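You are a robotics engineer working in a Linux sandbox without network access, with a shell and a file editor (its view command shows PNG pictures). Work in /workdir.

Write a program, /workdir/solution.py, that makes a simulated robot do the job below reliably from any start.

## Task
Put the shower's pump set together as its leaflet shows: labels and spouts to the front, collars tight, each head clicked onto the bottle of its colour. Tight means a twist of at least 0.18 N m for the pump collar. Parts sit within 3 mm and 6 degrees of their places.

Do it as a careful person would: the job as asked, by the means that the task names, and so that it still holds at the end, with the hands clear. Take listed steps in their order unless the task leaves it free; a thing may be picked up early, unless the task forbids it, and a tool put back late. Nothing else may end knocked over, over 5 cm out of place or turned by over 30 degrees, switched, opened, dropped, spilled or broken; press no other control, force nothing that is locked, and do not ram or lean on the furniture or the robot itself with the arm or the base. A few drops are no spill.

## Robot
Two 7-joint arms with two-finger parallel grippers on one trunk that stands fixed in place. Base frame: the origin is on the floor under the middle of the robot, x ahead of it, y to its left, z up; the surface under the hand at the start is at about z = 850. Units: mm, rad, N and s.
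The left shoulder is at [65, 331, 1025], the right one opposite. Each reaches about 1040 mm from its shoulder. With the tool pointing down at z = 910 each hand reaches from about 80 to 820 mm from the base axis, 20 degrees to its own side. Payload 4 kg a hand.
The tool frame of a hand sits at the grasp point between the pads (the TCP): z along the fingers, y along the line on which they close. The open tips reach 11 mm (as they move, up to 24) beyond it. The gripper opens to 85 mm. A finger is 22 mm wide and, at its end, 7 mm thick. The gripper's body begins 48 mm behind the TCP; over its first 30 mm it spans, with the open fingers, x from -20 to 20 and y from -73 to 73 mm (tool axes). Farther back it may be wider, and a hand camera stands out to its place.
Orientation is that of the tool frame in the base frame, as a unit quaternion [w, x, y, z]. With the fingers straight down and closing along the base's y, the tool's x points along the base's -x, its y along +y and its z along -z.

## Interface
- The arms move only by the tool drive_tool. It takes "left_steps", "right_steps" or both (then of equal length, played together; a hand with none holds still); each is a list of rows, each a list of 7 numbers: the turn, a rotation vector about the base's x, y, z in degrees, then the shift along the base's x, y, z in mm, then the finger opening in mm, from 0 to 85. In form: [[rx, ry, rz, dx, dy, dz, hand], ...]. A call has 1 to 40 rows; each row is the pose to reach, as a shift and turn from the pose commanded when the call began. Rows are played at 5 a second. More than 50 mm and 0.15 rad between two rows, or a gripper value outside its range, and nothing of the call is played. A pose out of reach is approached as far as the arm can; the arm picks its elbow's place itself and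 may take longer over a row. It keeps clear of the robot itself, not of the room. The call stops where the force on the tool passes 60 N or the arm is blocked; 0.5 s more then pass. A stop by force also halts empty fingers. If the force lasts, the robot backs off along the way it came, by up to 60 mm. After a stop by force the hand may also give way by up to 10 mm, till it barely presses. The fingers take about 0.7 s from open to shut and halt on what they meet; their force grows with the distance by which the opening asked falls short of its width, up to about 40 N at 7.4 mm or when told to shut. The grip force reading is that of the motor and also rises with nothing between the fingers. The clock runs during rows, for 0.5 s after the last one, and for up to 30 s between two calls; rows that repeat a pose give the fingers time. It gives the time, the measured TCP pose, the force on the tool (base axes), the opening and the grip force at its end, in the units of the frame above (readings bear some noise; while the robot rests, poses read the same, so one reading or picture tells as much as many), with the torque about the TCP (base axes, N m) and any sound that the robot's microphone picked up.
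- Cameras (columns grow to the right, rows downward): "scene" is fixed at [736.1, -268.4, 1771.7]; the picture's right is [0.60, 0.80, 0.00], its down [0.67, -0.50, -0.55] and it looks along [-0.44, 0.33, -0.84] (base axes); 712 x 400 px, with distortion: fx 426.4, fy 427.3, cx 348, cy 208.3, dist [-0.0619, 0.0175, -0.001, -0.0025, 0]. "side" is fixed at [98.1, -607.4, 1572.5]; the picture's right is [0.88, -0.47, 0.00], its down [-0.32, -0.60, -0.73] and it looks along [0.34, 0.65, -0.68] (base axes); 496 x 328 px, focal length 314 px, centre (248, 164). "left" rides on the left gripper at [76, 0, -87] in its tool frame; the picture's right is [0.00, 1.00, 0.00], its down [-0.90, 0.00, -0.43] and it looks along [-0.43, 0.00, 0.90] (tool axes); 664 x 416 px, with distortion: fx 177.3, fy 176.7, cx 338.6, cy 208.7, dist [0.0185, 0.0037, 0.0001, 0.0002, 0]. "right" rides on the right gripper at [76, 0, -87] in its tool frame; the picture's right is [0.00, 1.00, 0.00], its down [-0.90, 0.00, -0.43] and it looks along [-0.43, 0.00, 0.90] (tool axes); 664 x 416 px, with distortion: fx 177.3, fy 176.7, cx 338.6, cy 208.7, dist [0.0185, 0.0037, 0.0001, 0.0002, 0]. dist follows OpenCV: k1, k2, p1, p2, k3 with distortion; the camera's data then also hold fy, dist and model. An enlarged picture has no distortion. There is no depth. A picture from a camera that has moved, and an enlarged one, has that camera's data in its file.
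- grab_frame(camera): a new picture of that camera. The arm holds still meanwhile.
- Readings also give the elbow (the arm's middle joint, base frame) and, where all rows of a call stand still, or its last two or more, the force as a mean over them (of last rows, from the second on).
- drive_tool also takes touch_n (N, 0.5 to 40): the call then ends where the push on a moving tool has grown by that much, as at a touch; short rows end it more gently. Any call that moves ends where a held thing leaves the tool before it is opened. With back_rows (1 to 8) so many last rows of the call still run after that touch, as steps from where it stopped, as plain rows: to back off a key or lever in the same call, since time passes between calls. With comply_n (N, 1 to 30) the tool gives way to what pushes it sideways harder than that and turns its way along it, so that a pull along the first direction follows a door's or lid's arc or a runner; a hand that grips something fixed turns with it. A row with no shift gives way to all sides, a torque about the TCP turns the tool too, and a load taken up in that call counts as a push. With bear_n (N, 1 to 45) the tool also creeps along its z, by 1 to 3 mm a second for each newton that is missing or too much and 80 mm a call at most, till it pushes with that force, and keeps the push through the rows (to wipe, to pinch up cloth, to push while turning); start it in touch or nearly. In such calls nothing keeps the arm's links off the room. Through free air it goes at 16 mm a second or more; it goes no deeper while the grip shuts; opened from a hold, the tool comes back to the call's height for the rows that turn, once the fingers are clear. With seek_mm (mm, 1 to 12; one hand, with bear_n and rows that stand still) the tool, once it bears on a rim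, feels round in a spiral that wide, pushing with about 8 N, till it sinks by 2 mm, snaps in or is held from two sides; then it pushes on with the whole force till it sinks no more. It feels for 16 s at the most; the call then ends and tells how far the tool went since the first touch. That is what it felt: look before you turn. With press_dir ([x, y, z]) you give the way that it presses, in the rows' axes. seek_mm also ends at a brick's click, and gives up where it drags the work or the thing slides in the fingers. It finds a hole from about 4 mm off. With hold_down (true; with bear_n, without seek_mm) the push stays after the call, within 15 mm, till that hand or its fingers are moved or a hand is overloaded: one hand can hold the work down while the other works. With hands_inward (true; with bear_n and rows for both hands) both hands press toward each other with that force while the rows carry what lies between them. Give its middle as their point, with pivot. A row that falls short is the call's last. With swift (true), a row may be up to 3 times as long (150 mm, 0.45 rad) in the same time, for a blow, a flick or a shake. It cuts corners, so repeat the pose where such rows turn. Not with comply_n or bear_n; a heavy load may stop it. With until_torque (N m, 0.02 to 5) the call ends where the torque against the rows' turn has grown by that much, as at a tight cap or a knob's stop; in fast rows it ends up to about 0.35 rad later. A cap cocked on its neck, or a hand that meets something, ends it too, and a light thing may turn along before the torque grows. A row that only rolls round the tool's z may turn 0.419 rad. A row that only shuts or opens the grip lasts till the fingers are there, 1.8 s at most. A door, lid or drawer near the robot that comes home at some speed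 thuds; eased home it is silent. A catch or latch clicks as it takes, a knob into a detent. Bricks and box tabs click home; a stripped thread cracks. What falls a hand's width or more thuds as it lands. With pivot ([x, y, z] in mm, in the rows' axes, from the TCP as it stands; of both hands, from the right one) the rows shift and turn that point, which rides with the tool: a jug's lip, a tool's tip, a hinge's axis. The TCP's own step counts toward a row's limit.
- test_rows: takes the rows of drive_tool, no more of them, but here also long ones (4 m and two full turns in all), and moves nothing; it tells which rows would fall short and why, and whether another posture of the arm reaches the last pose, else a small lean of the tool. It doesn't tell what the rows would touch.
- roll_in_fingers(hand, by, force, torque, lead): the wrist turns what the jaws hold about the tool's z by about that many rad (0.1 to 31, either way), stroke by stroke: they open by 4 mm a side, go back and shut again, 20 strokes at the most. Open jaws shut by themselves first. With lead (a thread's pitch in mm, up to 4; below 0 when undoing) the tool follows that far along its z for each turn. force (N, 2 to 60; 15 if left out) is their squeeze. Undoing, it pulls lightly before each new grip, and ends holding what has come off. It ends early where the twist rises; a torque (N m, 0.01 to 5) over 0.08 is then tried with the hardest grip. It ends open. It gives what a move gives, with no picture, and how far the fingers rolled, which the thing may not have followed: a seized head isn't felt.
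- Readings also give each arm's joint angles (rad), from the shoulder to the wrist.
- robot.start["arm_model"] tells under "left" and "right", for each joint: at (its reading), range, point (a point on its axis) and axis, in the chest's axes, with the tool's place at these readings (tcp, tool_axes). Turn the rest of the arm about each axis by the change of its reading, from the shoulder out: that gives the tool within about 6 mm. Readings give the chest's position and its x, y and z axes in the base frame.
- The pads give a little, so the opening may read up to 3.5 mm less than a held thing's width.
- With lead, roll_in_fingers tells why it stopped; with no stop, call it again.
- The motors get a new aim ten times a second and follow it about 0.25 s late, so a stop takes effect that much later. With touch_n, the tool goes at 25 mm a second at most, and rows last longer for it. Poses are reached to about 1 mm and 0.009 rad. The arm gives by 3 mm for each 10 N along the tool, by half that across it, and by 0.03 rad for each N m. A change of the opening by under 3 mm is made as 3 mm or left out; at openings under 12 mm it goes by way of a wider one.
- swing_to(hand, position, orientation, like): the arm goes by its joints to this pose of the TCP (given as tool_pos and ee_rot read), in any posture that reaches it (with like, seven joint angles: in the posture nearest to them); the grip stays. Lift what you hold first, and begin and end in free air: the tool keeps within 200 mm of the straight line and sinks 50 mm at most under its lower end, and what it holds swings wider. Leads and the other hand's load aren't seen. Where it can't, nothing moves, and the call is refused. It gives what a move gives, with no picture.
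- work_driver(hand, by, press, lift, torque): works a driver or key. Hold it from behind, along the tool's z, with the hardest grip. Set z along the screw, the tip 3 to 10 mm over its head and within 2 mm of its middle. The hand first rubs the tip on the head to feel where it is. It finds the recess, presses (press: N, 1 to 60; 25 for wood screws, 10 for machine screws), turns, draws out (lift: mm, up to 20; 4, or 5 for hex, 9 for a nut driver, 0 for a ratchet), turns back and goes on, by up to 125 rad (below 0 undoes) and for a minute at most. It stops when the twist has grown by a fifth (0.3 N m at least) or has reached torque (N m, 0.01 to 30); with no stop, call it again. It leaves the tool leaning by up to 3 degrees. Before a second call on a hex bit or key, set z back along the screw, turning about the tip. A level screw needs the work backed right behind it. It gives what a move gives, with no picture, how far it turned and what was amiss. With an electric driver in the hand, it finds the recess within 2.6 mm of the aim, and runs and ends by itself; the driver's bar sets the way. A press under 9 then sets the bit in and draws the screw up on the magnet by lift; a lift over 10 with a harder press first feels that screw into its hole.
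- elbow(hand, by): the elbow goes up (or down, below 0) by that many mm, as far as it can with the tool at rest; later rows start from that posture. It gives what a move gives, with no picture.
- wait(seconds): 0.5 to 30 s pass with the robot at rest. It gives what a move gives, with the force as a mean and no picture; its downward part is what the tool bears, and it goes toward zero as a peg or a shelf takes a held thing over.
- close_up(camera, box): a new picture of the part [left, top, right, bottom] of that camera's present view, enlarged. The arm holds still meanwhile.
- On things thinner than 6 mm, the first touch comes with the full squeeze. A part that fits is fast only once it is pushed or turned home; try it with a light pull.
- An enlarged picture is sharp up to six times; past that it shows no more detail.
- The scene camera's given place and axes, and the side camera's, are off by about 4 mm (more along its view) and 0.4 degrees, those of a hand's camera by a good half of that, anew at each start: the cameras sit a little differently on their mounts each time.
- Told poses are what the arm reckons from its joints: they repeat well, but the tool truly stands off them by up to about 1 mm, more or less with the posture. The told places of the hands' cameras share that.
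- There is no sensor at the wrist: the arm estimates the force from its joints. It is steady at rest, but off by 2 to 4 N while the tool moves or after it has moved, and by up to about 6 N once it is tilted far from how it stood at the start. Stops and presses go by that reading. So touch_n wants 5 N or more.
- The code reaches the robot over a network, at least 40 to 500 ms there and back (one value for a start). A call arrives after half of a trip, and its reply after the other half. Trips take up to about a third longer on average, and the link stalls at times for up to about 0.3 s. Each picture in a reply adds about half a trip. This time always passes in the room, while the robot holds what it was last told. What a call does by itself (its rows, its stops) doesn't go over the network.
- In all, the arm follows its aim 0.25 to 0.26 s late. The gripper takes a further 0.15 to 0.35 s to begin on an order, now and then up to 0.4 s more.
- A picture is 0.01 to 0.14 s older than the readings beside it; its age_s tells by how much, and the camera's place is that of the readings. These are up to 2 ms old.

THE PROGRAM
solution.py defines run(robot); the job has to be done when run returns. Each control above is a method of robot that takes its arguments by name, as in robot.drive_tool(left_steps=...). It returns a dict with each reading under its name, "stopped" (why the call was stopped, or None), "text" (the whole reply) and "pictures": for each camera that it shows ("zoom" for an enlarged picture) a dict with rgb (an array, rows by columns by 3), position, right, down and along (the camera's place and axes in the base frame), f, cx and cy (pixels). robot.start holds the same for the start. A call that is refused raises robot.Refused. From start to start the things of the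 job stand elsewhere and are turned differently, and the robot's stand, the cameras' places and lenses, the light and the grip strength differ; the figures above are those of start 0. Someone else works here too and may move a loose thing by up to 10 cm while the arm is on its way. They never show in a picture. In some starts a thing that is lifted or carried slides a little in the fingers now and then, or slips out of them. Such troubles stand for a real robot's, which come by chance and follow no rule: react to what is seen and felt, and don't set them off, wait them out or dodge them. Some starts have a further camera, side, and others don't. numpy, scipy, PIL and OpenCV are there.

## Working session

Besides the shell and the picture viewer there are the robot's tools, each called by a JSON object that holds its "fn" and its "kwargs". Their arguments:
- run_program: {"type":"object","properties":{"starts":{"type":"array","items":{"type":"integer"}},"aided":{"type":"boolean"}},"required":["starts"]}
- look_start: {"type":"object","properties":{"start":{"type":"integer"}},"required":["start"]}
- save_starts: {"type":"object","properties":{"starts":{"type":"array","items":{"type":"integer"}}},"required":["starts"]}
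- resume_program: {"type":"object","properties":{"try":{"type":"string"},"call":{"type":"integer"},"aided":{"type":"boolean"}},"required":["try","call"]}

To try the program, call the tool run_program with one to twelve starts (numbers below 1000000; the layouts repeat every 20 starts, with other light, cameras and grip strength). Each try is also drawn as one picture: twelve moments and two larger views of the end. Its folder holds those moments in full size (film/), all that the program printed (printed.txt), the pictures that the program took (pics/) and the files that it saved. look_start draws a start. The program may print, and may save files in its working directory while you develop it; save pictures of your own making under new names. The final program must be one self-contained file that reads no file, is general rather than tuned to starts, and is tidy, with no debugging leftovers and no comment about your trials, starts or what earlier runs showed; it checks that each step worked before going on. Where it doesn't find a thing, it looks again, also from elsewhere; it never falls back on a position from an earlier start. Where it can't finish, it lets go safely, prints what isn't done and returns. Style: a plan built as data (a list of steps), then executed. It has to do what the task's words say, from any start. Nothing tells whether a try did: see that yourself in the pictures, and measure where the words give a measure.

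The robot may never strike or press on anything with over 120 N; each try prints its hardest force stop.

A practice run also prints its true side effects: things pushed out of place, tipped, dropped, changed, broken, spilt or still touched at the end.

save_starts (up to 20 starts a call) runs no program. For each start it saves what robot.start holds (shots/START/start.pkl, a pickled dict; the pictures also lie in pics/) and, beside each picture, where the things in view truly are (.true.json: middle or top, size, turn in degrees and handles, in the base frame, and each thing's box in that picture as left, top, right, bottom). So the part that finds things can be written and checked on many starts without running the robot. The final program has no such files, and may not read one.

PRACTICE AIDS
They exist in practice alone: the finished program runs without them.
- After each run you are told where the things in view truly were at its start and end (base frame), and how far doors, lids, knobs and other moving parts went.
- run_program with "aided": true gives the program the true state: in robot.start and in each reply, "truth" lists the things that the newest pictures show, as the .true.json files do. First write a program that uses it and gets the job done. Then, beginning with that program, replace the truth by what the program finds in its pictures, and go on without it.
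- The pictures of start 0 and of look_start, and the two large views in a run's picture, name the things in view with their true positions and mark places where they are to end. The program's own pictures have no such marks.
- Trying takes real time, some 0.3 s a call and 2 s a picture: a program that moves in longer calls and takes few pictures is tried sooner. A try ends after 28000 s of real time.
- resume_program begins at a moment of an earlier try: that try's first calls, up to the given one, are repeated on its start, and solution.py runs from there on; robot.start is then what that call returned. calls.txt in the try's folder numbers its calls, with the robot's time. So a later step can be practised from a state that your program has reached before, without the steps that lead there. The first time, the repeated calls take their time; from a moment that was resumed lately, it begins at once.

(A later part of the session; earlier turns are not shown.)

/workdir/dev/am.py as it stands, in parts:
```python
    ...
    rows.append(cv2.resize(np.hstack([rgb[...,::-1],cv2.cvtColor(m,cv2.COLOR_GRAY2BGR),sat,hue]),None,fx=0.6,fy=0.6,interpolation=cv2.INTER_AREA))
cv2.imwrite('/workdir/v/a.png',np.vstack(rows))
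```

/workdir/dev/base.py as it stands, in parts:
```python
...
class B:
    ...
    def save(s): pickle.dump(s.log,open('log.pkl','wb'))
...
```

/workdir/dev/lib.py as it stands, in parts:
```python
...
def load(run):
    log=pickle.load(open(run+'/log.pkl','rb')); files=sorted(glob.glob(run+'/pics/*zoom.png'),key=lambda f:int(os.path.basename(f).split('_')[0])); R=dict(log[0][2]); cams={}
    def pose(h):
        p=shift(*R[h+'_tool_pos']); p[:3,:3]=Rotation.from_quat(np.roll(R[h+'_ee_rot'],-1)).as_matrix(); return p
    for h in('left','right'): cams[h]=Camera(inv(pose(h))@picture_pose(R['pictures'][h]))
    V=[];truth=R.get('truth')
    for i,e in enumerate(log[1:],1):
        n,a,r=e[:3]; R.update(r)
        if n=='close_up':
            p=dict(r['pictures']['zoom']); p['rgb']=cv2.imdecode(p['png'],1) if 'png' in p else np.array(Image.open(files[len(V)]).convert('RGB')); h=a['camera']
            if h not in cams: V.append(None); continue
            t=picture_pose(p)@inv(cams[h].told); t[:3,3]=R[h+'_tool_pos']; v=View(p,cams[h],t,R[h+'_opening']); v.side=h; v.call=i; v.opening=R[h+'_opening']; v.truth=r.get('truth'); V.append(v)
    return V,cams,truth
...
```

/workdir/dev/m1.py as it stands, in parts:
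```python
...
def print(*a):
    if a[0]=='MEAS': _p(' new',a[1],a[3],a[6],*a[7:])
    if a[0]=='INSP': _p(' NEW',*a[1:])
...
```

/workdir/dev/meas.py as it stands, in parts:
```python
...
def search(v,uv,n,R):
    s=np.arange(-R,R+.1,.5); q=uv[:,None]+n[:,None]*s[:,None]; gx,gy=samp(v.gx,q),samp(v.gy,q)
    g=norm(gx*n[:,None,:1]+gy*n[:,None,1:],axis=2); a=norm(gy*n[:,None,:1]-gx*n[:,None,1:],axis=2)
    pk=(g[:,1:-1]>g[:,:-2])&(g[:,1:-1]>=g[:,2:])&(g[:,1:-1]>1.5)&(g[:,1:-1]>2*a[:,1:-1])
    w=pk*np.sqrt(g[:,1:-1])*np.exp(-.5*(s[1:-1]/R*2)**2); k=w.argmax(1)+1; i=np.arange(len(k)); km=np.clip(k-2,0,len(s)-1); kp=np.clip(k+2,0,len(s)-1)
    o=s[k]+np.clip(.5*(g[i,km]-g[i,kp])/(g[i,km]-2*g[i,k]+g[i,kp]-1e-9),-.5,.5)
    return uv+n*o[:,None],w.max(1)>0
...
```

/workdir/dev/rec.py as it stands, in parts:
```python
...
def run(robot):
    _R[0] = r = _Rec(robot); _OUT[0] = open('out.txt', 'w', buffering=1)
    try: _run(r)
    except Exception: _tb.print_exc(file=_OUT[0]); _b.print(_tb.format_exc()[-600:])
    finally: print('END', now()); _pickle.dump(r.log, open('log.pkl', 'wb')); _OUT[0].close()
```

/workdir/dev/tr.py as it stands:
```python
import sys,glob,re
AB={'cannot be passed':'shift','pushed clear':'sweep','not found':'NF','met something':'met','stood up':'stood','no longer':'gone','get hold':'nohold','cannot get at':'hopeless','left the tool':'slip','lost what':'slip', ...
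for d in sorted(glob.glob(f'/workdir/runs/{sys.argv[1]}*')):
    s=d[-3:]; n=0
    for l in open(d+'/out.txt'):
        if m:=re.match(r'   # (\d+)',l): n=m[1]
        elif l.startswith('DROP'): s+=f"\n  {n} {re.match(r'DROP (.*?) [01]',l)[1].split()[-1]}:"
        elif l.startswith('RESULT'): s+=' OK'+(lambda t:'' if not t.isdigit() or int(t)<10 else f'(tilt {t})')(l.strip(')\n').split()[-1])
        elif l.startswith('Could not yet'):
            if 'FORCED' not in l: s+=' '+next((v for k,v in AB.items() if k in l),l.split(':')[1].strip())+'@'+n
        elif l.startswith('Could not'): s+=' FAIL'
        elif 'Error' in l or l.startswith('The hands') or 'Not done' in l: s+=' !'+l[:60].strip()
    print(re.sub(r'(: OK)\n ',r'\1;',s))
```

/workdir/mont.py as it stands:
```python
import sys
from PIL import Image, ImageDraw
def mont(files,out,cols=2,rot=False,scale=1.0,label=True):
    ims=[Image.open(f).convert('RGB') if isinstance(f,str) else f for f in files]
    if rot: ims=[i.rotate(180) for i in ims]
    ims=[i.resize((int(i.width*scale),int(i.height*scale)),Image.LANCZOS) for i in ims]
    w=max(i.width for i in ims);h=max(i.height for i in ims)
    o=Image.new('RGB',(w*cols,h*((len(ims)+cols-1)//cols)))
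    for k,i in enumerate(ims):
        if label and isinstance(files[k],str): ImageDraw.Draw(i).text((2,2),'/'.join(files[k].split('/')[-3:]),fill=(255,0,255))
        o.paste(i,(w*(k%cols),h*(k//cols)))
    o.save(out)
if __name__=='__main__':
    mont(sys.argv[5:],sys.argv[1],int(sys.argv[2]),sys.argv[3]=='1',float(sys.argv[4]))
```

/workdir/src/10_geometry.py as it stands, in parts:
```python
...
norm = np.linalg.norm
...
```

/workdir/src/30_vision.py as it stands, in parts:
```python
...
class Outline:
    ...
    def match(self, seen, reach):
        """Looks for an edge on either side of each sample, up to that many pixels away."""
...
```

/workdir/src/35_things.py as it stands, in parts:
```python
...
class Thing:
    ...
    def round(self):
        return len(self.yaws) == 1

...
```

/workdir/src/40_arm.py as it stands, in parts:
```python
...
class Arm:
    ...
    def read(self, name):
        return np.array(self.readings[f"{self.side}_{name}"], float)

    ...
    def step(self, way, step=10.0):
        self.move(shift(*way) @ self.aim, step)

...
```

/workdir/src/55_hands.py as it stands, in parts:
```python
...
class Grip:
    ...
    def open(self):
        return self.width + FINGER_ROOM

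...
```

{"fn": "run_program", "kwargs": {"starts": [235,302,304,307,309,311,313,318], "aided": true}}

```text
start 235: the program ran to its end; ended at 1931 s after 796 calls; force stops 0; side effects: none; picture: runs/048_start235/film.png
truly, at the start (base frame, mm): shower caddy base middle [379.0, 65.0, 872.0], turned 71.0 degrees; pump barrel middle [401.0, 249.0, 910.0], turned -90.0 degrees; pump spring middle [375.0, -379.0, 866.0], turned -31.0 degrees; pump piston middle [266.0, -227.0, 872.0], turned -141.0 degrees; empty shampoo bottle middle [482.0, 340.0, 912.0], turned -90.0 degrees; pump barrel middle [400.0, 311.0, 910.0], turned -90.0 degrees; pump spring middle [533.0, -155.0, 861.0], turned 156.0 degrees; pump piston middle [328.0, -253.0, 877.0], turned 175.0 degrees; empty conditioner bottle middle [482.0, 426.0, 912.0], turned -90.0 degrees; pump barrel middle [401.0, 374.0, 910.0], turned -90.0 degrees; pump spring middle [340.0, -319.0, 866.0], turned -59.0 degrees; pump piston middle [421.0, -207.0, 877.0], turned -168.0 degrees; empty body wash bottle middle [471.0, 261.0, 912.0], turned 80.0 degrees; refill funnel middle [269.0, 352.0, 878.0], turned -120.0 degrees; bottle brush middle [322.0, 360.0, 908.0], turned -90.0 degrees; pump collar middle [414.0, -170.0, 865.0], turned -90.0 degrees
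truly, at the end (base frame, mm): shower caddy base middle [379.0, 65.0, 872.0], turned 71.0 degrees; pump barrel middle [401.0, 249.0, 910.0], turned -90.0 degrees; pump spring middle [375.0, -379.0, 866.0], turned -31.0 degrees; pump piston middle [266.0, -227.0, 872.0], turned -141.0 degrees; empty shampoo bottle middle [331.0, 0.0, 925.0], turned 71.0 degrees; pump barrel middle [400.0, 311.0, 910.0], turned -90.0 degrees; pump spring middle [533.0, -155.0, 861.0], turned 156.0 degrees; pump piston middle [328.0, -253.0, 877.0], turned 175.0 degrees; empty conditioner bottle middle [356.0, 73.0, 925.0], turned 71.0 degrees; pump barrel middle [401.0, 374.0, 910.0], turned -90.0 degrees; pump spring middle [340.0, -319.0, 866.0], turned -59.0 degrees; pump piston middle [421.0, -207.0, 877.0], turned -168.0 degrees; empty body wash bottle middle [381.0, 146.0, 925.0], turned 71.0 degrees; refill funnel middle [269.0, 352.0, 878.0], turned -120.0 degrees; bottle brush middle [322.0, 360.0, 908.0], turned -90.0 degrees; pump collar middle [414.0, -170.0, 865.0], turned -90.0 degrees

start 302: the program ran to its end; ended at 1760 s after 693 calls; force stops 0; side effects: pump head orange is still touched; picture: runs/048_start302/film.png
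truly, at the start (base frame, mm): shower caddy base middle [352.0, -48.0, 872.0], turned -18.0 degrees; pump barrel middle [351.0, 197.0, 910.0], turned -89.0 degrees; pump spring middle [313.0, -287.0, 866.0], turned 2.0 degrees; pump piston middle [216.0, -206.0, 872.0], turned -102.0 degrees; empty shampoo bottle middle [430.0, 290.0, 912.0], turned -89.0 degrees; pump barrel middle [349.0, 261.0, 910.0], turned -89.0 degrees; pump spring middle [264.0, -377.0, 866.0], turned 172.0 degrees; pump piston middle [318.0, -405.0, 877.0], turned 153.0 degrees; empty conditioner bottle middle [429.0, 376.0, 912.0], turned -89.0 degrees; pump barrel middle [349.0, 323.0, 910.0], turned -89.0 degrees; pump spring middle [264.0, -287.0, 866.0], turned 82.0 degrees; pump piston middle [406.0, -425.0, 877.0], turned 78.0 degrees; empty body wash bottle middle [432.0, 204.0, 912.0], turned -89.0 degrees; refill funnel middle [210.0, 298.0, 878.0], turned -69.0 degrees; bottle brush middle [270.0, 307.0, 908.0], turned -89.0 degrees; pump collar middle [364.0, -220.0, 865.0], turned -90.0 degrees
truly, at the end (base frame, mm): shower caddy base middle [352.0, -48.0, 872.0], turned -18.0 degrees; pump barrel middle [351.0, 197.0, 910.0], turned -89.0 degrees; pump spring middle [313.0, -287.0, 866.0], turned 2.0 degrees; pump piston middle [216.0, -206.0, 872.0], turned -102.0 degrees; empty shampoo bottle middle [287.0, 0.0, 925.0], turned -18.0 degrees; pump barrel middle [349.0, 261.0, 910.0], turned -89.0 degrees; pump spring middle [264.0, -377.0, 866.0], turned 172.0 degrees; pump piston middle [318.0, -405.0, 877.0], turned 153.0 degrees; empty conditioner bottle middle [359.0, -24.0, 925.0], turned -18.0 degrees; pump barrel middle [349.0, 323.0, 910.0], turned -89.0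 degrees; pump spring middle [264.0, -287.0, 866.0], turned 83.0 degrees; pump piston middle [406.0, -425.0, 877.0], turned 78.0 degrees; empty body wash bottle middle [431.0, -49.0, 925.0], turned -18.0 degrees; refill funnel middle [210.0, 298.0, 878.0], turned -69.0 degrees; bottle brush middle [270.0, 307.0, 908.0], turned -89.0 degrees; pump collar middle [364.0, -220.0, 865.0], turned -90.0 degrees

start 304: the program ran to its end; ended at 1749 s after 731 calls; force stops 0; side effects: none; picture: runs/048_start304/film.png
truly, at the start (base frame, mm): shower caddy base middle [396.0, -57.0, 872.0], turned -45.0 degrees; pump barrel middle [401.0, 149.0, 910.0], turned -90.0 degrees; pump spring middle [534.0, -337.0, 861.0], turned 41.0 degrees; pump piston middle [314.0, -438.0, 877.0], turned -62.0 degrees; empty shampoo bottle middle [482.0, 240.0, 912.0], turned -90.0 degrees; pump barrel middle [400.0, 212.0, 910.0], turned -90.0 degrees; pump spring middle [456.0, -222.0, 861.0], turned 137.0 degrees; pump piston middle [346.0, -249.0, 877.0], turned -141.0 degrees; empty conditioner bottle middle [482.0, 326.0, 912.0], turned -90.0 degrees; pump barrel middle [401.0, 275.0, 910.0], turned -90.0 degrees; pump spring middle [506.0, -448.0, 866.0], turned -99.0 degrees; pump piston middle [369.0, -425.0, 877.0], turned -55.0 degrees; empty body wash bottle middle [482.0, 154.0, 912.0], turned -90.0 degrees; refill funnel middle [283.0, 163.0, 883.0], turned -15.0 degrees; bottle brush middle [322.0, 260.0, 908.0], turned -90.0 degrees; pump collar middle [413.0, -255.0, 865.0], turned 31.0 degrees
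truly, at the end (base frame, mm): shower caddy base middle [396.0, -57.0, 872.0], turned -45.0 degrees; pump barrel middle [401.0, 149.0, 910.0], turned -90.0 degrees; pump spring middle [534.0, -337.0, 861.0], turned 41.0 degrees; pump piston middle [314.0, -438.0, 877.0], turned -62.0 degrees; empty shampoo bottle middle [359.0, 14.0, 925.0], turned -46.0 degrees; pump barrel middle [400.0, 212.0, 910.0], turned -90.0 degrees; pump spring middle [456.0, -222.0, 861.0], turned 137.0 degrees; pump piston middle [328.0, -271.0, 860.0], turned 125.0 degrees; empty conditioner bottle middle [414.0, -41.0, 925.0], turned -45.0 degrees; pump barrel middle [401.0, 275.0, 910.0], turned -90.0 degrees; pump spring middle [506.0, -448.0, 866.0], turned -99.0 degrees; pump piston middle [369.0, -425.0, 877.0], turned -55.0 degrees; empty body wash bottle middle [466.0, -95.0, 925.0], turned -45.0 degrees; refill funnel middle [283.0, 163.0, 883.0], turned -15.0 degrees; bottle brush middle [322.0, 260.0, 908.0], turned -90.0 degrees; pump collar middle [413.0, -255.0, 865.0], turned 31.0 degrees

start 307: the program ran to its end; ended at 1573 s after 607 calls; force stops 0; side effects: none; picture: runs/048_start307/film.png
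truly, at the start (base frame, mm): shower caddy base middle [375.0, 54.0, 872.0], turned 56.0 degrees; pump barrel middle [351.0, 249.0, 910.0], turned -90.0 degrees; pump spring middle [301.0, -256.0, 866.0], turned -90.0 degrees; pump piston middle [271.0, -322.0, 877.0], turned 28.0 degrees; empty shampoo bottle middle [432.0, 340.0, 912.0], turned -90.0 degrees; pump barrel middle [350.0, 311.0, 910.0], turned -90.0 degrees; pump spring middle [327.0, -120.0, 861.0], turned 87.0 degrees; pump piston middle [277.0, -388.0, 877.0], turned 143.0 degrees; empty conditioner bottle middle [432.0, 426.0, 912.0], turned -90.0 degrees; pump barrel middle [351.0, 374.0, 910.0], turned -90.0 degrees; pump spring middle [277.0, -226.0, 866.0], turned 129.0 degrees; pump piston middle [292.0, -352.0, 877.0], turned -48.0 degrees; empty body wash bottle middle [432.0, 254.0, 912.0], turned -90.0 degrees; refill funnel middle [206.0, 202.0, 878.0], turned -48.0 degrees; bottle brush middle [272.0, 360.0, 908.0], turned -90.0 degrees; pump collar middle [361.0, -180.0, 865.0], turned -88.0 degrees
truly, at the end (base frame, mm): shower caddy base middle [375.0, 54.0, 872.0], turned 56.0 degrees; pump barrel middle [351.0, 249.0, 910.0], turned -90.0 degrees; pump spring middle [301.0, -256.0, 866.0], turned -90.0 degrees; pump piston middle [271.0, -322.0, 877.0], turned 28.0 degrees; empty shampoo bottle middle [313.0, 3.0, 925.0], turned 56.0 degrees; pump barrel middle [350.0, 311.0, 910.0], turned -90.0 degrees; pump spring middle [398.0, -78.0, 856.0], turned 50.0 degrees; pump piston middle [277.0, -388.0, 877.0], turned 143.0 degrees; empty conditioner bottle middle [355.0, 67.0, 925.0], turned 57.0 degrees; pump barrel middle [351.0, 374.0, 910.0], turned -90.0 degrees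; pump spring middle [277.0, -226.0, 866.0], turned 129.0 degrees; pump piston middle [292.0, -352.0, 877.0], turned -48.0 degrees; empty body wash bottle middle [397.0, 130.0, 925.0], turned 57.0 degrees; refill funnel middle [206.0, 202.0, 878.0], turned -48.0 degrees; bottle brush middle [272.0, 360.0, 908.0], turned -90.0 degrees; pump collar middle [356.0, -23.0, 878.0], turned -84.0 degrees

start 309: the program ran to its end; ended at 1334 s after 677 calls; force stops 0; side effects: pump head orange is still touched; picture: runs/048_start309/film.png
truly, at the start (base frame, mm): shower caddy base middle [381.0, -3.0, 872.0], turned 78.0 degrees; pump barrel middle [351.0, 199.0, 910.0], turned -90.0 degrees; pump spring middle [243.0, -181.0, 861.0], turned 167.0 degrees; pump piston middle [322.0, -389.0, 877.0], turned 67.0 degrees; empty shampoo bottle middle [439.0, 303.0, 912.0], turned 99.0 degrees; pump barrel middle [350.0, 261.0, 910.0], turned -90.0 degrees; pump spring middle [287.0, -346.0, 866.0], turned -35.0 degrees; pump piston middle [216.0, -350.0, 872.0], turned -1.0 degrees; empty conditioner bottle middle [432.0, 376.0, 912.0], turned -90.0 degrees; pump barrel middle [351.0, 324.0, 910.0], turned -90.0 degrees; pump spring middle [461.0, -427.0, 866.0], turned 161.0 degrees; pump piston middle [296.0, -401.0, 877.0], turned -171.0 degrees; empty body wash bottle middle [432.0, 204.0, 912.0], turned -90.0 degrees; refill funnel middle [205.0, 194.0, 878.0], turned -83.0 degrees; bottle brush middle [272.0, 310.0, 908.0], turned -90.0 degrees; pump collar middle [369.0, -243.0, 865.0], turned -88.0 degrees
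truly, at the end (base frame, mm): shower caddy base middle [381.0, -3.0, 872.0], turned 78.0 degrees; pump barrel middle [351.0, 199.0, 910.0], turned -90.0 degrees; pump spring middle [243.0, -181.0, 861.0], turned 167.0 degrees; pump piston middle [322.0, -389.0, 877.0], turned 67.0 degrees; empty shampoo bottle middle [341.0, -73.0, 925.0], turned 78.0 degrees; pump barrel middle [350.0, 262.0, 910.0], turned -90.0 degrees; pump spring middle [287.0, -346.0, 866.0], turned -35.0 degrees; pump piston middle [216.0, -350.0, 872.0], turned -1.0 degrees; empty conditioner bottle middle [357.0, 2.0, 925.0], turned 78.0 degrees; pump barrel middle [351.0, 324.0, 910.0], turned -90.0 degrees; pump spring middle [461.0, -427.0, 866.0], turned 161.0 degrees; pump piston middle [296.0, -401.0, 877.0], turned -171.0 degrees; empty body wash bottle middle [373.0, 76.0, 925.0], turned 78.0 degrees; refill funnel middle [205.0, 194.0, 878.0], turned -83.0 degrees; bottle brush middle [272.0, 310.0, 908.0], turned -90.0 degrees; pump collar middle [369.0, -243.0, 865.0], turned -88.0 degrees

start 311: the program ran to its end; ended at 1870 s after 784 calls; force stops 0; side effects: none; picture: runs/048_start311/film.png
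truly, at the start (base frame, mm): shower caddy base middle [401.0, 51.0, 872.0], turned 162.0 degrees; pump barrel middle [401.0, 299.0, 910.0], turned -90.0 degrees; pump spring middle [397.0, -331.0, 866.0], turned 39.0 degrees; pump piston middle [442.0, -297.0, 877.0], turned -27.0 degrees; empty shampoo bottle middle [469.0, 384.0, 912.0], turned -63.0 degrees; pump barrel middle [400.0, 361.0, 910.0], turned -90.0 degrees; pump spring middle [523.0, -73.0, 861.0], turned -98.0 degrees; pump piston middle [267.0, -71.0, 872.0], turned 59.0 degrees; empty conditioner bottle middle [482.0, 476.0, 912.0], turned -90.0 degrees; pump barrel middle [401.0, 424.0, 910.0], turned -90.0 degrees; pump spring middle [315.0, -326.0, 866.0], turned 128.0 degrees; pump piston middle [333.0, -129.0, 877.0], turned -110.0 degrees; empty body wash bottle middle [482.0, 304.0, 912.0], turned -90.0 degrees; refill funnel middle [367.0, 199.0, 878.0], turned -133.0 degrees; bottle brush middle [322.0, 410.0, 908.0], turned -90.0 degrees; pump collar middle [423.0, -120.0, 865.0], turned -90.0 degrees
truly, at the end (base frame, mm): shower caddy base middle [401.0, 51.0, 872.0], turned 162.0 degrees; pump barrel middle [401.0, 299.0, 910.0], turned -90.0 degrees; pump spring middle [396.0, -331.0, 866.0], turned 39.0 degrees; pump piston middle [441.0, -296.0, 877.0], turned -27.0 degrees; empty shampoo bottle middle [466.0, 4.0, 925.0], turned 161.0 degrees; pump barrel middle [400.0, 361.0, 910.0], turned -90.0 degrees; pump spring middle [523.0, -73.0, 861.0], turned -98.0 degrees; pump piston middle [267.0, -71.0, 872.0], turned 59.0 degrees; empty conditioner bottle middle [394.0, 29.0, 925.0], turned 162.0 degrees; pump barrel middle [401.0, 424.0, 910.0], turned -90.0 degrees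; pump spring middle [314.0, -326.0, 866.0], turned 128.0 degrees; pump piston middle [333.0, -129.0, 877.0], turned -110.0 degrees; empty body wash bottle middle [321.0, 53.0, 925.0], turned 161.0 degrees; refill funnel middle [367.0, 199.0, 878.0], turned -133.0 degrees; bottle brush middle [322.0, 410.0, 908.0], turned -90.0 degrees; pump collar middle [383.0, -88.0, 868.0], turned 169.0 degrees

start 313: the program ran to its end; ended at 1388 s after 556 calls; force stops 0; side effects: none; picture: runs/048_start313/film.png
truly, at the start (base frame, mm): shower caddy base middle [393.0, -119.0, 872.0], turned 78.0 degrees; pump barrel middle [351.0, 99.0, 910.0], turned -90.0 degrees; pump spring middle [309.0, -514.0, 866.0], turned 83.0 degrees; pump piston middle [443.0, -289.0, 877.0], turned -81.0 degrees; empty shampoo bottle middle [432.0, 190.0, 912.0], turned -90.0 degrees; pump barrel middle [350.0, 161.0, 910.0], turned -90.0 degrees; pump spring middle [482.0, -398.0, 861.0], turned 12.0 degrees; pump piston middle [449.0, -501.0, 877.0], turned 155.0 degrees; empty conditioner bottle middle [432.0, 276.0, 912.0], turned -90.0 degrees; pump barrel middle [351.0, 224.0, 910.0], turned -90.0 degrees; pump spring middle [388.0, -517.0, 866.0], turned -7.0 degrees; pump piston middle [279.0, -529.0, 877.0], turned 179.0 degrees; empty body wash bottle middle [432.0, 104.0, 912.0], turned -90.0 degrees; refill funnel middle [247.0, -47.0, 878.0], turned 88.0 degrees; bottle brush middle [272.0, 210.0, 908.0], turned -90.0 degrees; pump collar middle [363.0, -335.0, 865.0], turned -105.0 degrees
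truly, at the end (base frame, mm): shower caddy base middle [393.0, -119.0, 872.0], turned 78.0 degrees; pump barrel middle [351.0, 99.0, 910.0], turned -90.0 degrees; pump spring middle [309.0, -514.0, 866.0], turned 84.0 degrees; pump piston middle [443.0, -289.0, 877.0], turned -81.0 degrees; empty shampoo bottle middle [354.0, -189.0, 925.0], turned 78.0 degrees; pump barrel middle [350.0, 161.0, 910.0], turned -90.0 degrees; pump spring middle [482.0, -398.0, 861.0], turned 12.0 degrees; pump piston middle [449.0, -501.0, 877.0], turned 155.0 degrees; empty conditioner bottle middle [369.0, -114.0, 925.0], turned 78.0 degrees; pump barrel middle [351.0, 224.0, 910.0], turned -90.0 degrees; pump spring middle [388.0, -517.0, 866.0], turned -6.0 degrees; pump piston middle [279.0, -529.0, 877.0], turned 179.0 degrees; empty body wash bottle middle [385.0, -41.0, 925.0], turned 78.0 degrees; refill funnel middle [247.0, -47.0, 878.0], turned 88.0 degrees; bottle brush middle [272.0, 210.0, 908.0], turned -90.0 degrees; pump collar middle [368.0, -152.0, 907.0], turned 160.0 degrees

start 318: the program ran to its end; ended at 865 s after 440 calls; force stops 0; side effects: none; picture: runs/048_start318/film.png
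truly, at the start (base frame, mm): shower caddy base middle [499.0, -65.0, 872.0], turned -91.0 degrees; pump barrel middle [451.0, 149.0, 910.0], turned -90.0 degrees; pump spring middle [403.0, -470.0, 866.0], turned -46.0 degrees; pump piston middle [579.0, -225.0, 872.0], turned 152.0 degrees; empty shampoo bottle middle [532.0, 240.0, 912.0], turned -90.0 degrees; pump barrel middle [450.0, 212.0, 910.0], turned -90.0 degrees; pump spring middle [346.0, -328.0, 866.0], turned 85.0 degrees; pump piston middle [410.0, -499.0, 877.0], turned -64.0 degrees; empty conditioner bottle middle [518.0, 338.0, 912.0], turned 6.0 degrees; pump barrel middle [451.0, 274.0, 910.0], turned -90.0 degrees; pump spring middle [512.0, -220.0, 861.0], turned -155.0 degrees; pump piston middle [433.0, -333.0, 877.0], turned -99.0 degrees; empty body wash bottle middle [532.0, 154.0, 912.0], turned -90.0 degrees; refill funnel middle [348.0, 35.0, 878.0], turned 94.0 degrees; bottle brush middle [372.0, 260.0, 908.0], turned -90.0 degrees; pump collar middle [473.0, -293.0, 865.0], turned -90.0 degrees
truly, at the end (base frame, mm): shower caddy base middle [499.0, -65.0, 872.0], turned -91.0 degrees; pump barrel middle [451.0, 149.0, 910.0], turned -90.0 degrees; pump spring middle [403.0, -470.0, 866.0], turned -46.0 degrees; pump piston middle [579.0, -225.0, 872.0], turned 152.0 degrees; empty shampoo bottle middle [524.0, 11.0, 925.0], turned -91.0 degrees; pump barrel middle [450.0, 212.0, 910.0], turned -90.0 degrees; pump spring middle [346.0, -328.0, 866.0], turned 85.0 degrees; pump piston middle [410.0, -499.0, 877.0], turned -64.0 degrees; empty conditioner bottle middle [524.0, -64.0, 925.0], turned -91.0 degrees; pump barrel middle [451.0, 274.0, 910.0], turned -90.0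 degrees; pump spring middle [512.0, -220.0, 861.0], turned -155.0 degrees; pump piston middle [433.0, -333.0, 877.0], turned -99.0 degrees; empty body wash bottle middle [521.0, -140.0, 925.0], turned -91.0 degrees; refill funnel middle [348.0, 35.0, 878.0], turned 94.0 degrees; bottle brush middle [372.0, 260.0, 908.0], turned -90.0 degrees; pump collar middle [473.0, -293.0, 865.0], turned -90.0 degrees
```

```bash
cd /workdir; python dev/tr.py 048; grep -h "^TRUTH" runs/048_*/out.txt | grep -c . ; grep -i "Error\|Traceback" runs/048_*/out.txt | head
```

```text
235
  155 collar: OK; 330 collar: NF@504 FAIL
  516 head: sweep@549 OK
  601 head: sweep@636 the right hand was held up on its way.@670 the right hand was held up on its way.@706 the right hand was held up on its way.@740 hopeless@767 hopeless@795 FAIL
302
  137 collar: sweep@171 the right hand was held up on its way.@204 the right hand was held up on its way.@251 nohold@361 FAIL
  374 head: OK; 426 head: shift@469 OK
  518 head: OK; 574 head: NF@692 FAIL
304
  132 collar: OK; 207 collar: NF@375 FAIL
  387 head: OK; 447 head: OK; 503 head: shift@547 OK
  601 head: hopeless@624 hopeless@645 hopeless@666 hopeless@687 hopeless@708 hopeless@729 FAIL
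307
  137 collar: NF@336 FAIL
  348 head: OK; 405 head: OK; 467 head: OK; 519 head: sweep@551 OK
309 gone@131
  168 collar: OK; 206 collar: gone@317 NF@523 FAIL
  535 head: NF@676 FAIL
311
  155 collar: OK; 252 collar: nohold@297 nohold@365 nohold@423 NF@568 FAIL
  580 head: OK; 631 head: OK; 685 head: OK; 739 head: OK
313
  142 collar: gone@232 nohold@258 hopeless@280 hopeless@297 hopeless@314 hopeless@331 FAIL
  343 head: OK; 403 head: OK; 445 head: OK; 497 head: OK
318
  148 collar: NF@331 FAIL
  343 head: NF@439 FAIL
137
```

```bash
cd /workdir; cat > dev/where.py <<'E'
from lib import *
import re
# where.py RUN : true places of dropped parts, per drop
def truths(log):
    for i,e in enumerate(log):
        T=e[2].get('truth')
        if T: yield i,(T['things'] if isinstance(T,dict) else T)
if __name__=='__main__':
  for d in sorted(glob.glob(f'/workdir/runs/{sys.argv[1]}*')):
    log=pickle.load(open(d+'/log.pkl','rb')); TT=list(truths(log)); n=0; drops=[]
    cad=[t for t in TT[0][1] if 'caddy' in t['name']][0]
    for l in open(d+'/out.txt'):
        if m:=re.match(r'   # (\d+)',l): n=int(m[1])
        elif l.startswith('DROP'): drops.append([n,re.match(r'DROP (.*?) [01]',l)[1],None,None])
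        elif l.startswith('RESULT'): drops[-1][2:]=n,'OK'
        elif l.startswith('Could not') and not l.startswith('Could not yet') and drops and not drops[-1][2]: drops[-1][2:]=n,'FAIL'
    print(d[-3:],{k:v for k,v in cad.items() if k in('centre','turn')})
    for a,name,b,res in drops:
        if res=='OK': continue
        seen=[]; old={tuple(np.round(t['centre'])) for i,T in TT if i<a-8 for t in T if 'centre' in t}
        for i,T in TT:
            if a<i<=(b or 1e9):
                for t in T:
                    if name.split()[-1] in t['name'] and ('head' not in name or name.split()[0] in t['name']) and 'centre' in t:
                        c=np.array(t['centre'])
                        if all(norm(c-o)>2 for o in old) and all(norm(c-s[1])>2 for s in seen): seen.append((i,c,t.get('tilt')))
        print('  ',a,name,b,res,seen)
E
cd dev; python where.py 048; python - <<'E'
import pickle
log=pickle.load(open('/workdir/runs/048_start307/log.pkl','rb'))
for e in log[140:160]:
    if e[2].get('truth'): print(str(e[2]['truth'])[:900]); break
E
```

```text
235 {'centre': [379.0, 65.0, 872.0]}
   330 collar 504 FAIL []
   601 orange head 795 FAIL []
302 {'centre': [352.0, -48.0, 872.0]}
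   137 collar 361 FAIL []
   574 orange head 692 FAIL []
304 {'centre': [396.0, -57.0, 872.0]}
   207 collar 375 FAIL []
   601 orange head 729 FAIL []
307 {'centre': [375.0, 54.0, 872.0]}
   137 collar 336 FAIL [(138, array([356., -23., 878.]), 0)]
309 {'centre': [381.0, -3.0, 872.0]}
   206 collar 523 FAIL []
   535 orange head 676 FAIL []
311 {'centre': [401.0, 51.0, 872.0]}
   252 collar 568 FAIL [(253, array([384., -89., 868.]), 152)]
313 {'centre': [393.0, -119.0, 872.0]}
   142 collar 331 FAIL [(143, array([ 368., -152.,  907.]), 99)]
318 {'centre': [499.0, -65.0, 872.0]}
   148 collar 331 FAIL []
   343 orange head 439 FAIL []
[{'name': 'shower caddy base', 'centre': [375.0, 54.0, 872.0], 'size': [240.0, 120.0, 44.0], 'yaw': 56.0, 'tilt': 0, 'foot_top_z': [850.0, 894.0]}, {'name': 'pump barrel', 'centre': [351.0, 249.0, 910.0], 'size': [24.0, 23.0, 110.0], 'yaw': -90.0, 'tilt': 1, 'foot_top_z': [855.0, 966.0]}, {'name': 'pump spring', 'centre': [301.0, -256.0, 866.0], 'size': [12.0, 12.0, 22.0], 'yaw': -90.0, 'tilt': 0, 'foot_top_z': [855.0, 877.0]}, {'name': 'pump piston', 'centre': [271.0, -322.0, 877.0], 'size': [12.0, 12.0, 44.0], 'yaw': 28.0, 'tilt': 0, 'foot_top_z': [855.0, 899.0]}, {'name': 'empty shampoo bottle', 'centre': [313.0, 3.0, 925.0], 'size': [52.0, 52.0, 114.0], 'yaw': 56.0, 'tilt': 0, 'foot_top_z': [868.0, 982.0]}, {'name': 'pump barrel', 'centre': [350.0, 311.0, 910.0], 'size': [24.0, 23.0, 110.0], 'yaw': -90.0, 'tilt': 1, 'foot_top_z': [855.0, 966.0]}, {'name': 'pump spring', 'centre': [32
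```

```bash
cd /workdir; rm -f v/*.png; cat > dev/lk.py <<'E'
from lib import *
# lk.py RUN_start:from:to[:step] ... : a row of pictures each
rows=[]
for a in sys.argv[1:]:
    run,lo,hi,*st=a.split(':'); log=pickle.load(open('/workdir/runs/'+run.replace('_','_start')+'/log.pkl','rb')); ims=[]
    for i,e in enumerate(log):
        if int(lo)<=i<=int(hi) and e[0]=='close_up':
            im=cv2.imdecode(e[2]['pictures']['zoom']['png'],1); im=cv2.resize(np.uint8(255*(im/255)**.75),(320,200),interpolation=cv2.INTER_AREA); cv2.putText(im,f'{run[-3:]}:{i}',(2,12),0,.45,(255,0,255),1); ims.append(im)
    ims=ims[::int(st[0]) if st else 1][:12]
    for k in range(0,len(ims),6): rows.append(np.hstack(ims[k:k+6]))
Image.fromarray(np.vstack([np.pad(r,((0,0),(0,1920-r.shape[1]),(0,0))) for r in rows])).save('/workdir/v/a.png')
E
cd dev; python lk.py 048_235:330:345 048_304:207:222 048_309:317:332 048_318:148:163 048_302:574:589 048_309:535:550 048_318:343:358; for s in 235 304 309 318 302; do grep -h "^DROP" ../runs/048_start$s/out.txt | sed "s/^/$s /" | cut -c1-80; done
```

```text
235 DROP collar 0.58 [ 371.09  -28.22 1036.8 ] lean [-0.1 -0. ] yaw 14.4
235 DROP collar 0.89 [ 355.59   70.82 1036.96] lean [-0.04 -0.08] yaw 15.1
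235 DROP orange head 0.71 [ 356.64  -54.76 1036.73] lean [-0.11  0.01] yaw 70.3
235 DROP orange head 0.7 [ 357.94  -58.03 1037.05] lean [0.1  0.03] yaw 70.8
304 DROP collar 0.82 [ 413.24  -58.9  1036.81] lean [0.2  0.02] yaw 0.3
304 DROP collar 0.84 [ 413.17  -53.74 1036.66] lean [0.18 0.05] yaw -45.1
304 DROP orange head 0.8 [ 375.88  -38.27 1037.15] lean [-0.11 -0.07] yaw -45.1
304 DROP orange head 0.48 [ 419.51 -170.11 1036.53] lean [-12.6   -7.84] yaw -44
304 DROP orange head 0.53 [ 412.84 -148.97 1037.08] lean [-2.57 -1.43] yaw -45.3
304 DROP orange head 0.89 [ 363.58    0.11 1037.35] lean [ 0.1  -0.12] yaw -45.3
309 DROP collar 0.59 [ 358.46 -142.93 1036.53] lean [ 0.25 -0.05] yaw 74.9
309 DROP collar 0.6 [ 357.81  -27.62 1036.03] lean [0.1  0.09] yaw 29.9
309 DROP orange head 0.76 [ 355.88 -111.25 1036.46] lean [ 0.17 -0.06] yaw 77.7
318 DROP collar 0.92 [ 523.89  -60.26 1036.53] lean [ 0.06 -0.11] yaw -0.2
318 DROP orange head 0.86 [ 524.68  -14.87 1036.75] lean [0.03 0.1 ] yaw -90.9
302 DROP collar 0.76 [ 358.89  -67.91 1037.  ] lean [-0.04 -0.06] yaw 0.4
302 DROP orange head 0.53 [ 346.68 -136.68 1037.09] lean [0.14 0.26] yaw -18.0
302 DROP orange head 0.61 [ 334.09 -107.75 1036.57] lean [-0.06  0.01] yaw -18.2
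302 DROP orange head 0.91 [ 286.27   -1.42 1037.25] lean [0.07 0.18] yaw -18.3
302 DROP orange head 0.73 [ 314.28  -64.47 1037.27] lean [ 0.27 -0.07] yaw -18.1
```

View /workdir/v/a.png

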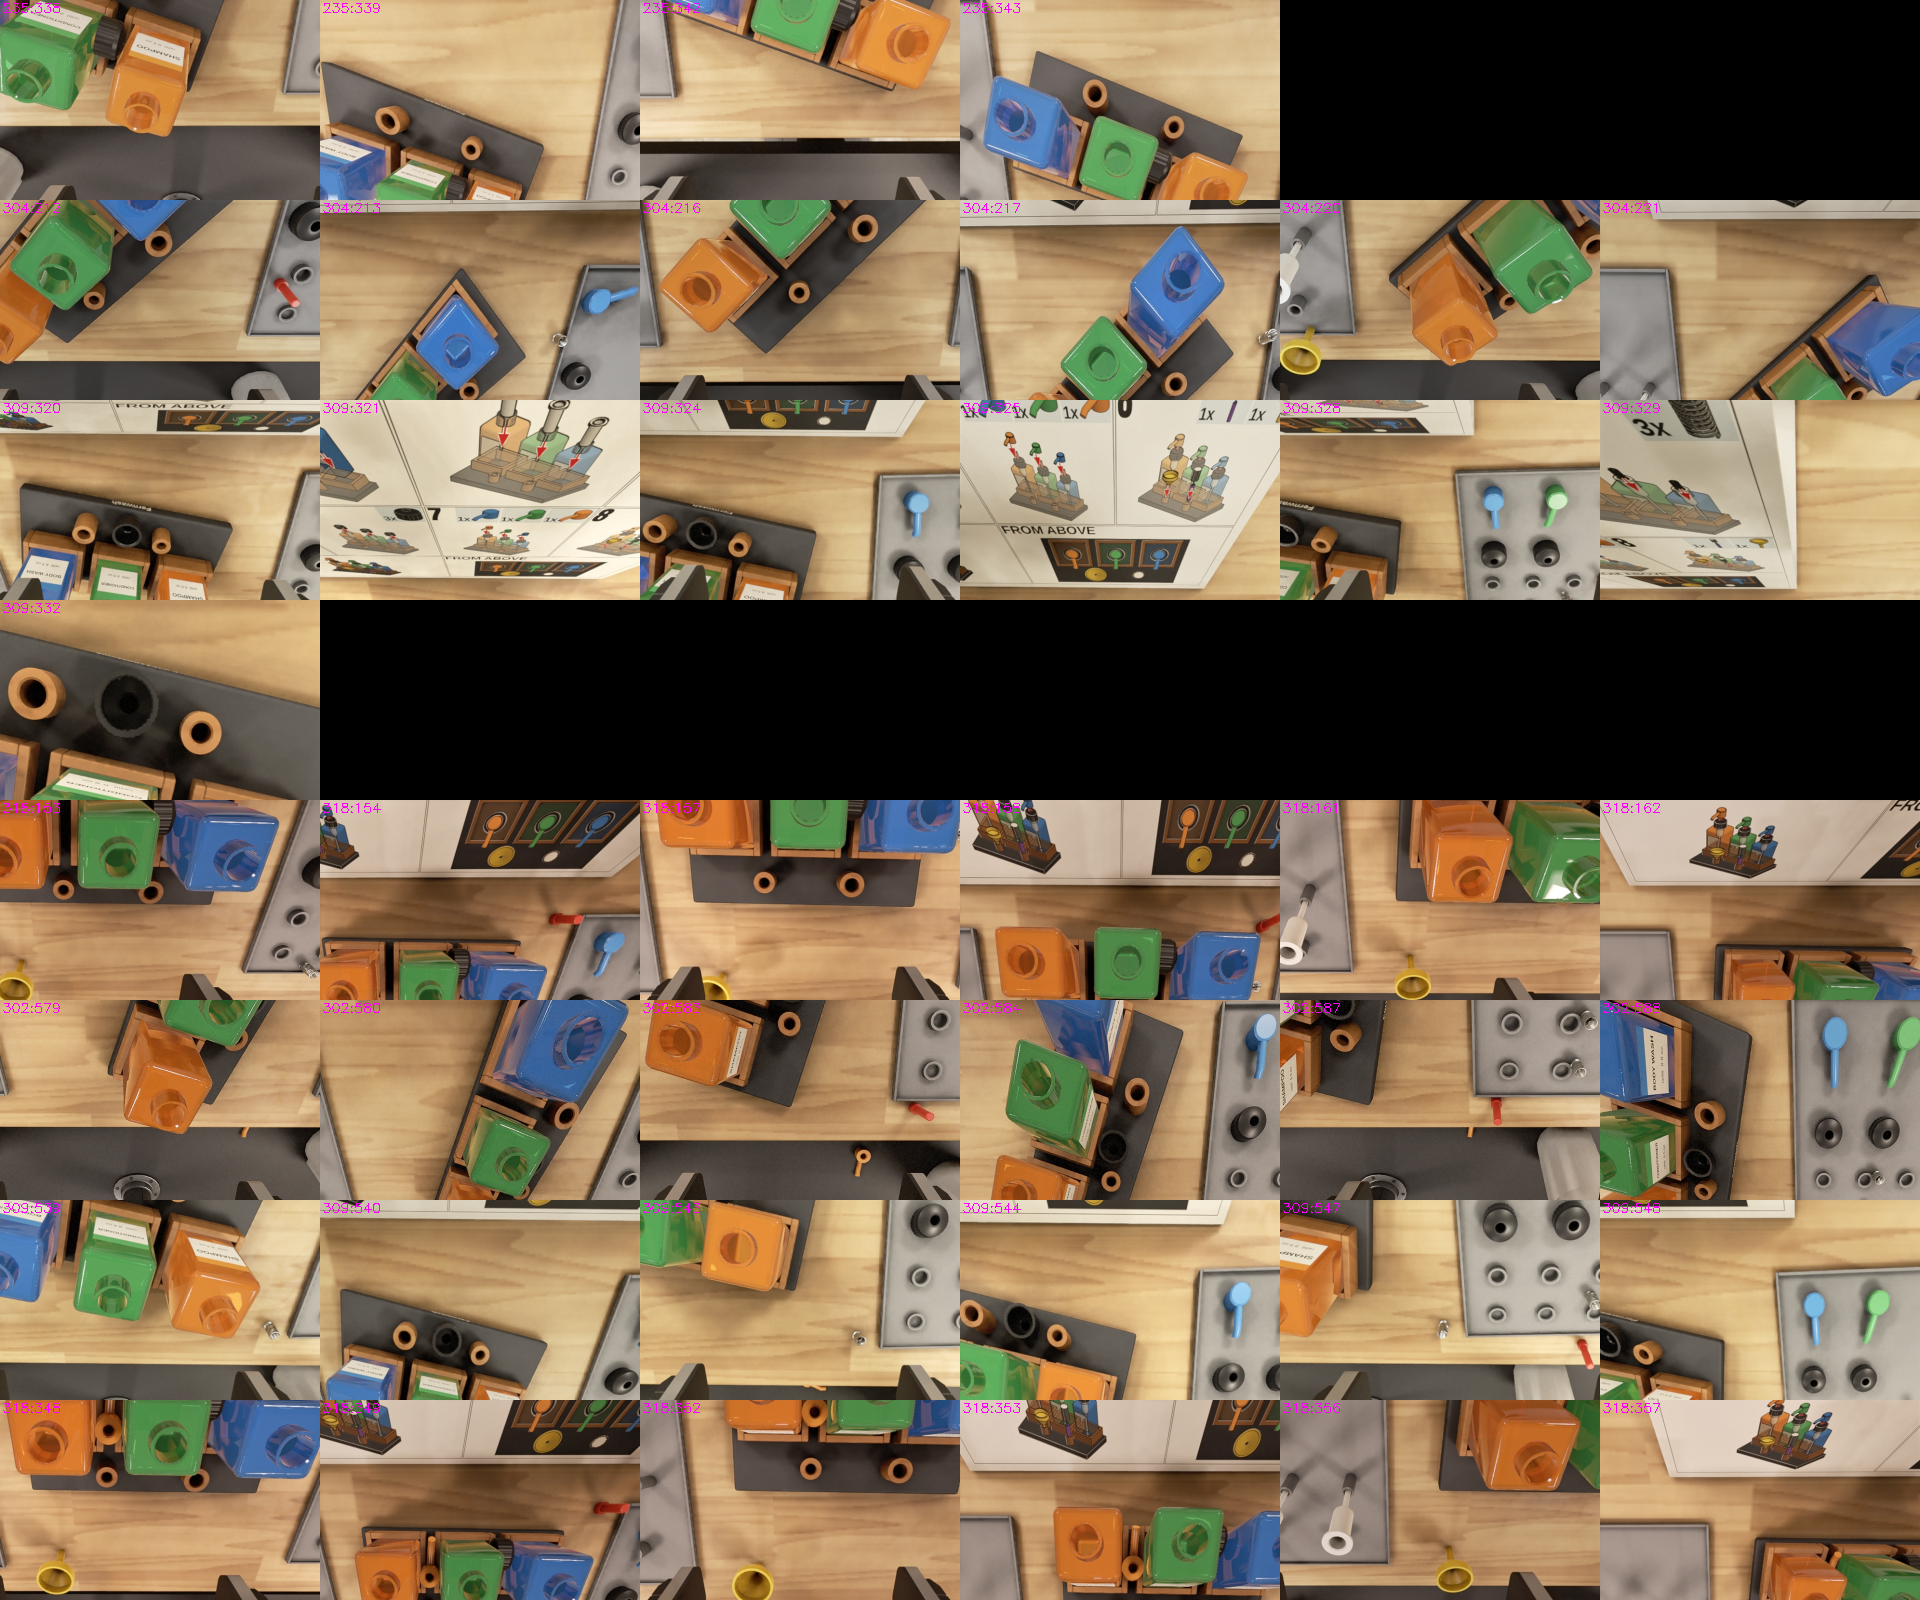

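```bash
cd /workdir; cat > dev/slips.py <<'E'
import glob,re,numpy as np
for f in sorted(glob.glob('/workdir/runs/0[34]*/out.txt')):
    r=f.split('/')[-2]
    if r[:3] in('040','041','048'): continue
    L=open(f).read().split('\n'); cad=None; step=''
    for i,l in enumerate(L):
        if l.startswith('calibrated'): cad=np.array(re.search(r'\[(.*?)\]',l)[1].split(),float)
        if l.startswith('STEP'): step=l[5:].split(' [')[0]
        if l.startswith('   #') and 'left the tool' in l:
            p=np.array(eval(re.search(r' t [\d.]+ (\[.*?\])',l)[1])); fo=next((x for x in L[i:i+600] if x.startswith(('FOUND','Could not insert'))),'')
            m=re.search(r'\[(.*?)\]',fo); q=np.array(m[1].split(),float) if m else None
            print(r,step.split(' of')[0][11:],'at',np.round(p-[*cad[:2],850]),'->',None if q is None else np.round(q-[*cad[:2],850]))
E
python dev/slips.py
```

```text
034_start28 orange bottle at [135. -68.  69.] -> None
035_start34 green bottle at [ 94. 387. 175.] -> [ 94. 387.   5.]
035_start34 green bottle at [ 66. 235. 282.] -> [ 73. 280.   5.]
035_start34 collar at [  32. -209.  214.] -> [  52. -241.   26.]
038_start41 collar at [  -6. -372.   76.] -> [  -7. -373.    5.]
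038_start41 brush at [-98. 287. 158.] -> [-98. 287.   5.]
038_start74 barrel at [ 14. 208. 282.] -> [ 23. 176.  52.]
039_start47 spring at [ -73. -184.  194.] -> [-129. -246.   11.]
039_start47 spring at [-49.  17. 163.] -> [-21.  57.  19.]
039_start47 spring at [-43.  24. 132.] -> [-117. -272.   11.]
039_start61 blue bottle at [ 24. -76. 228.] -> [-32. -89.  22.]
039_start61 spring at [ -7. -42. 196.] -> [-32. -89.  22.]
039_start79 collar at [  6. -76. 214.] -> [ -30. -142.    0.]
042_start90 orange bottle at [ 55. 252. 271.] -> [ 56. 255.   5.]
042_start90 green bottle at [ 67. 353. 175.] -> [ 67. 353.   5.]
042_start90 spring at [-49. -51. 193.] -> [-26. -79.   6.]
042_start90 brush at [-93. 286. 157.] -> [-94. 287.   5.]
045_start213 green bottle at [ 28. 320. 282.] -> [ 33. 347.   6.]
045_start213 blue bottle at [ 40. 224. 175.] -> [ 39. 222.   6.]
046_start221 piston at [ -34. -309.  210.] -> [ -57. -380.   12.]
046_start224 piston at [ -51. -192.  101.] -> [ -61. -181.   12.]
046_start225 green bottle at [ 74. 380. 282.] -> [ 75. 381.   6.]
046_start228 blue bottle at [104. 212. 175.] -> [106. 214.   5.]
046_start228 barrel at [ 15. 212. 283.] -> [ 25. 223.   9.]
046_start229 spring at [-45. -98. 196.] -> [  74. -137.    5.]
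046_start229 blue head at [  48. -146.  222.] -> [ -91. -149.   18.]
```

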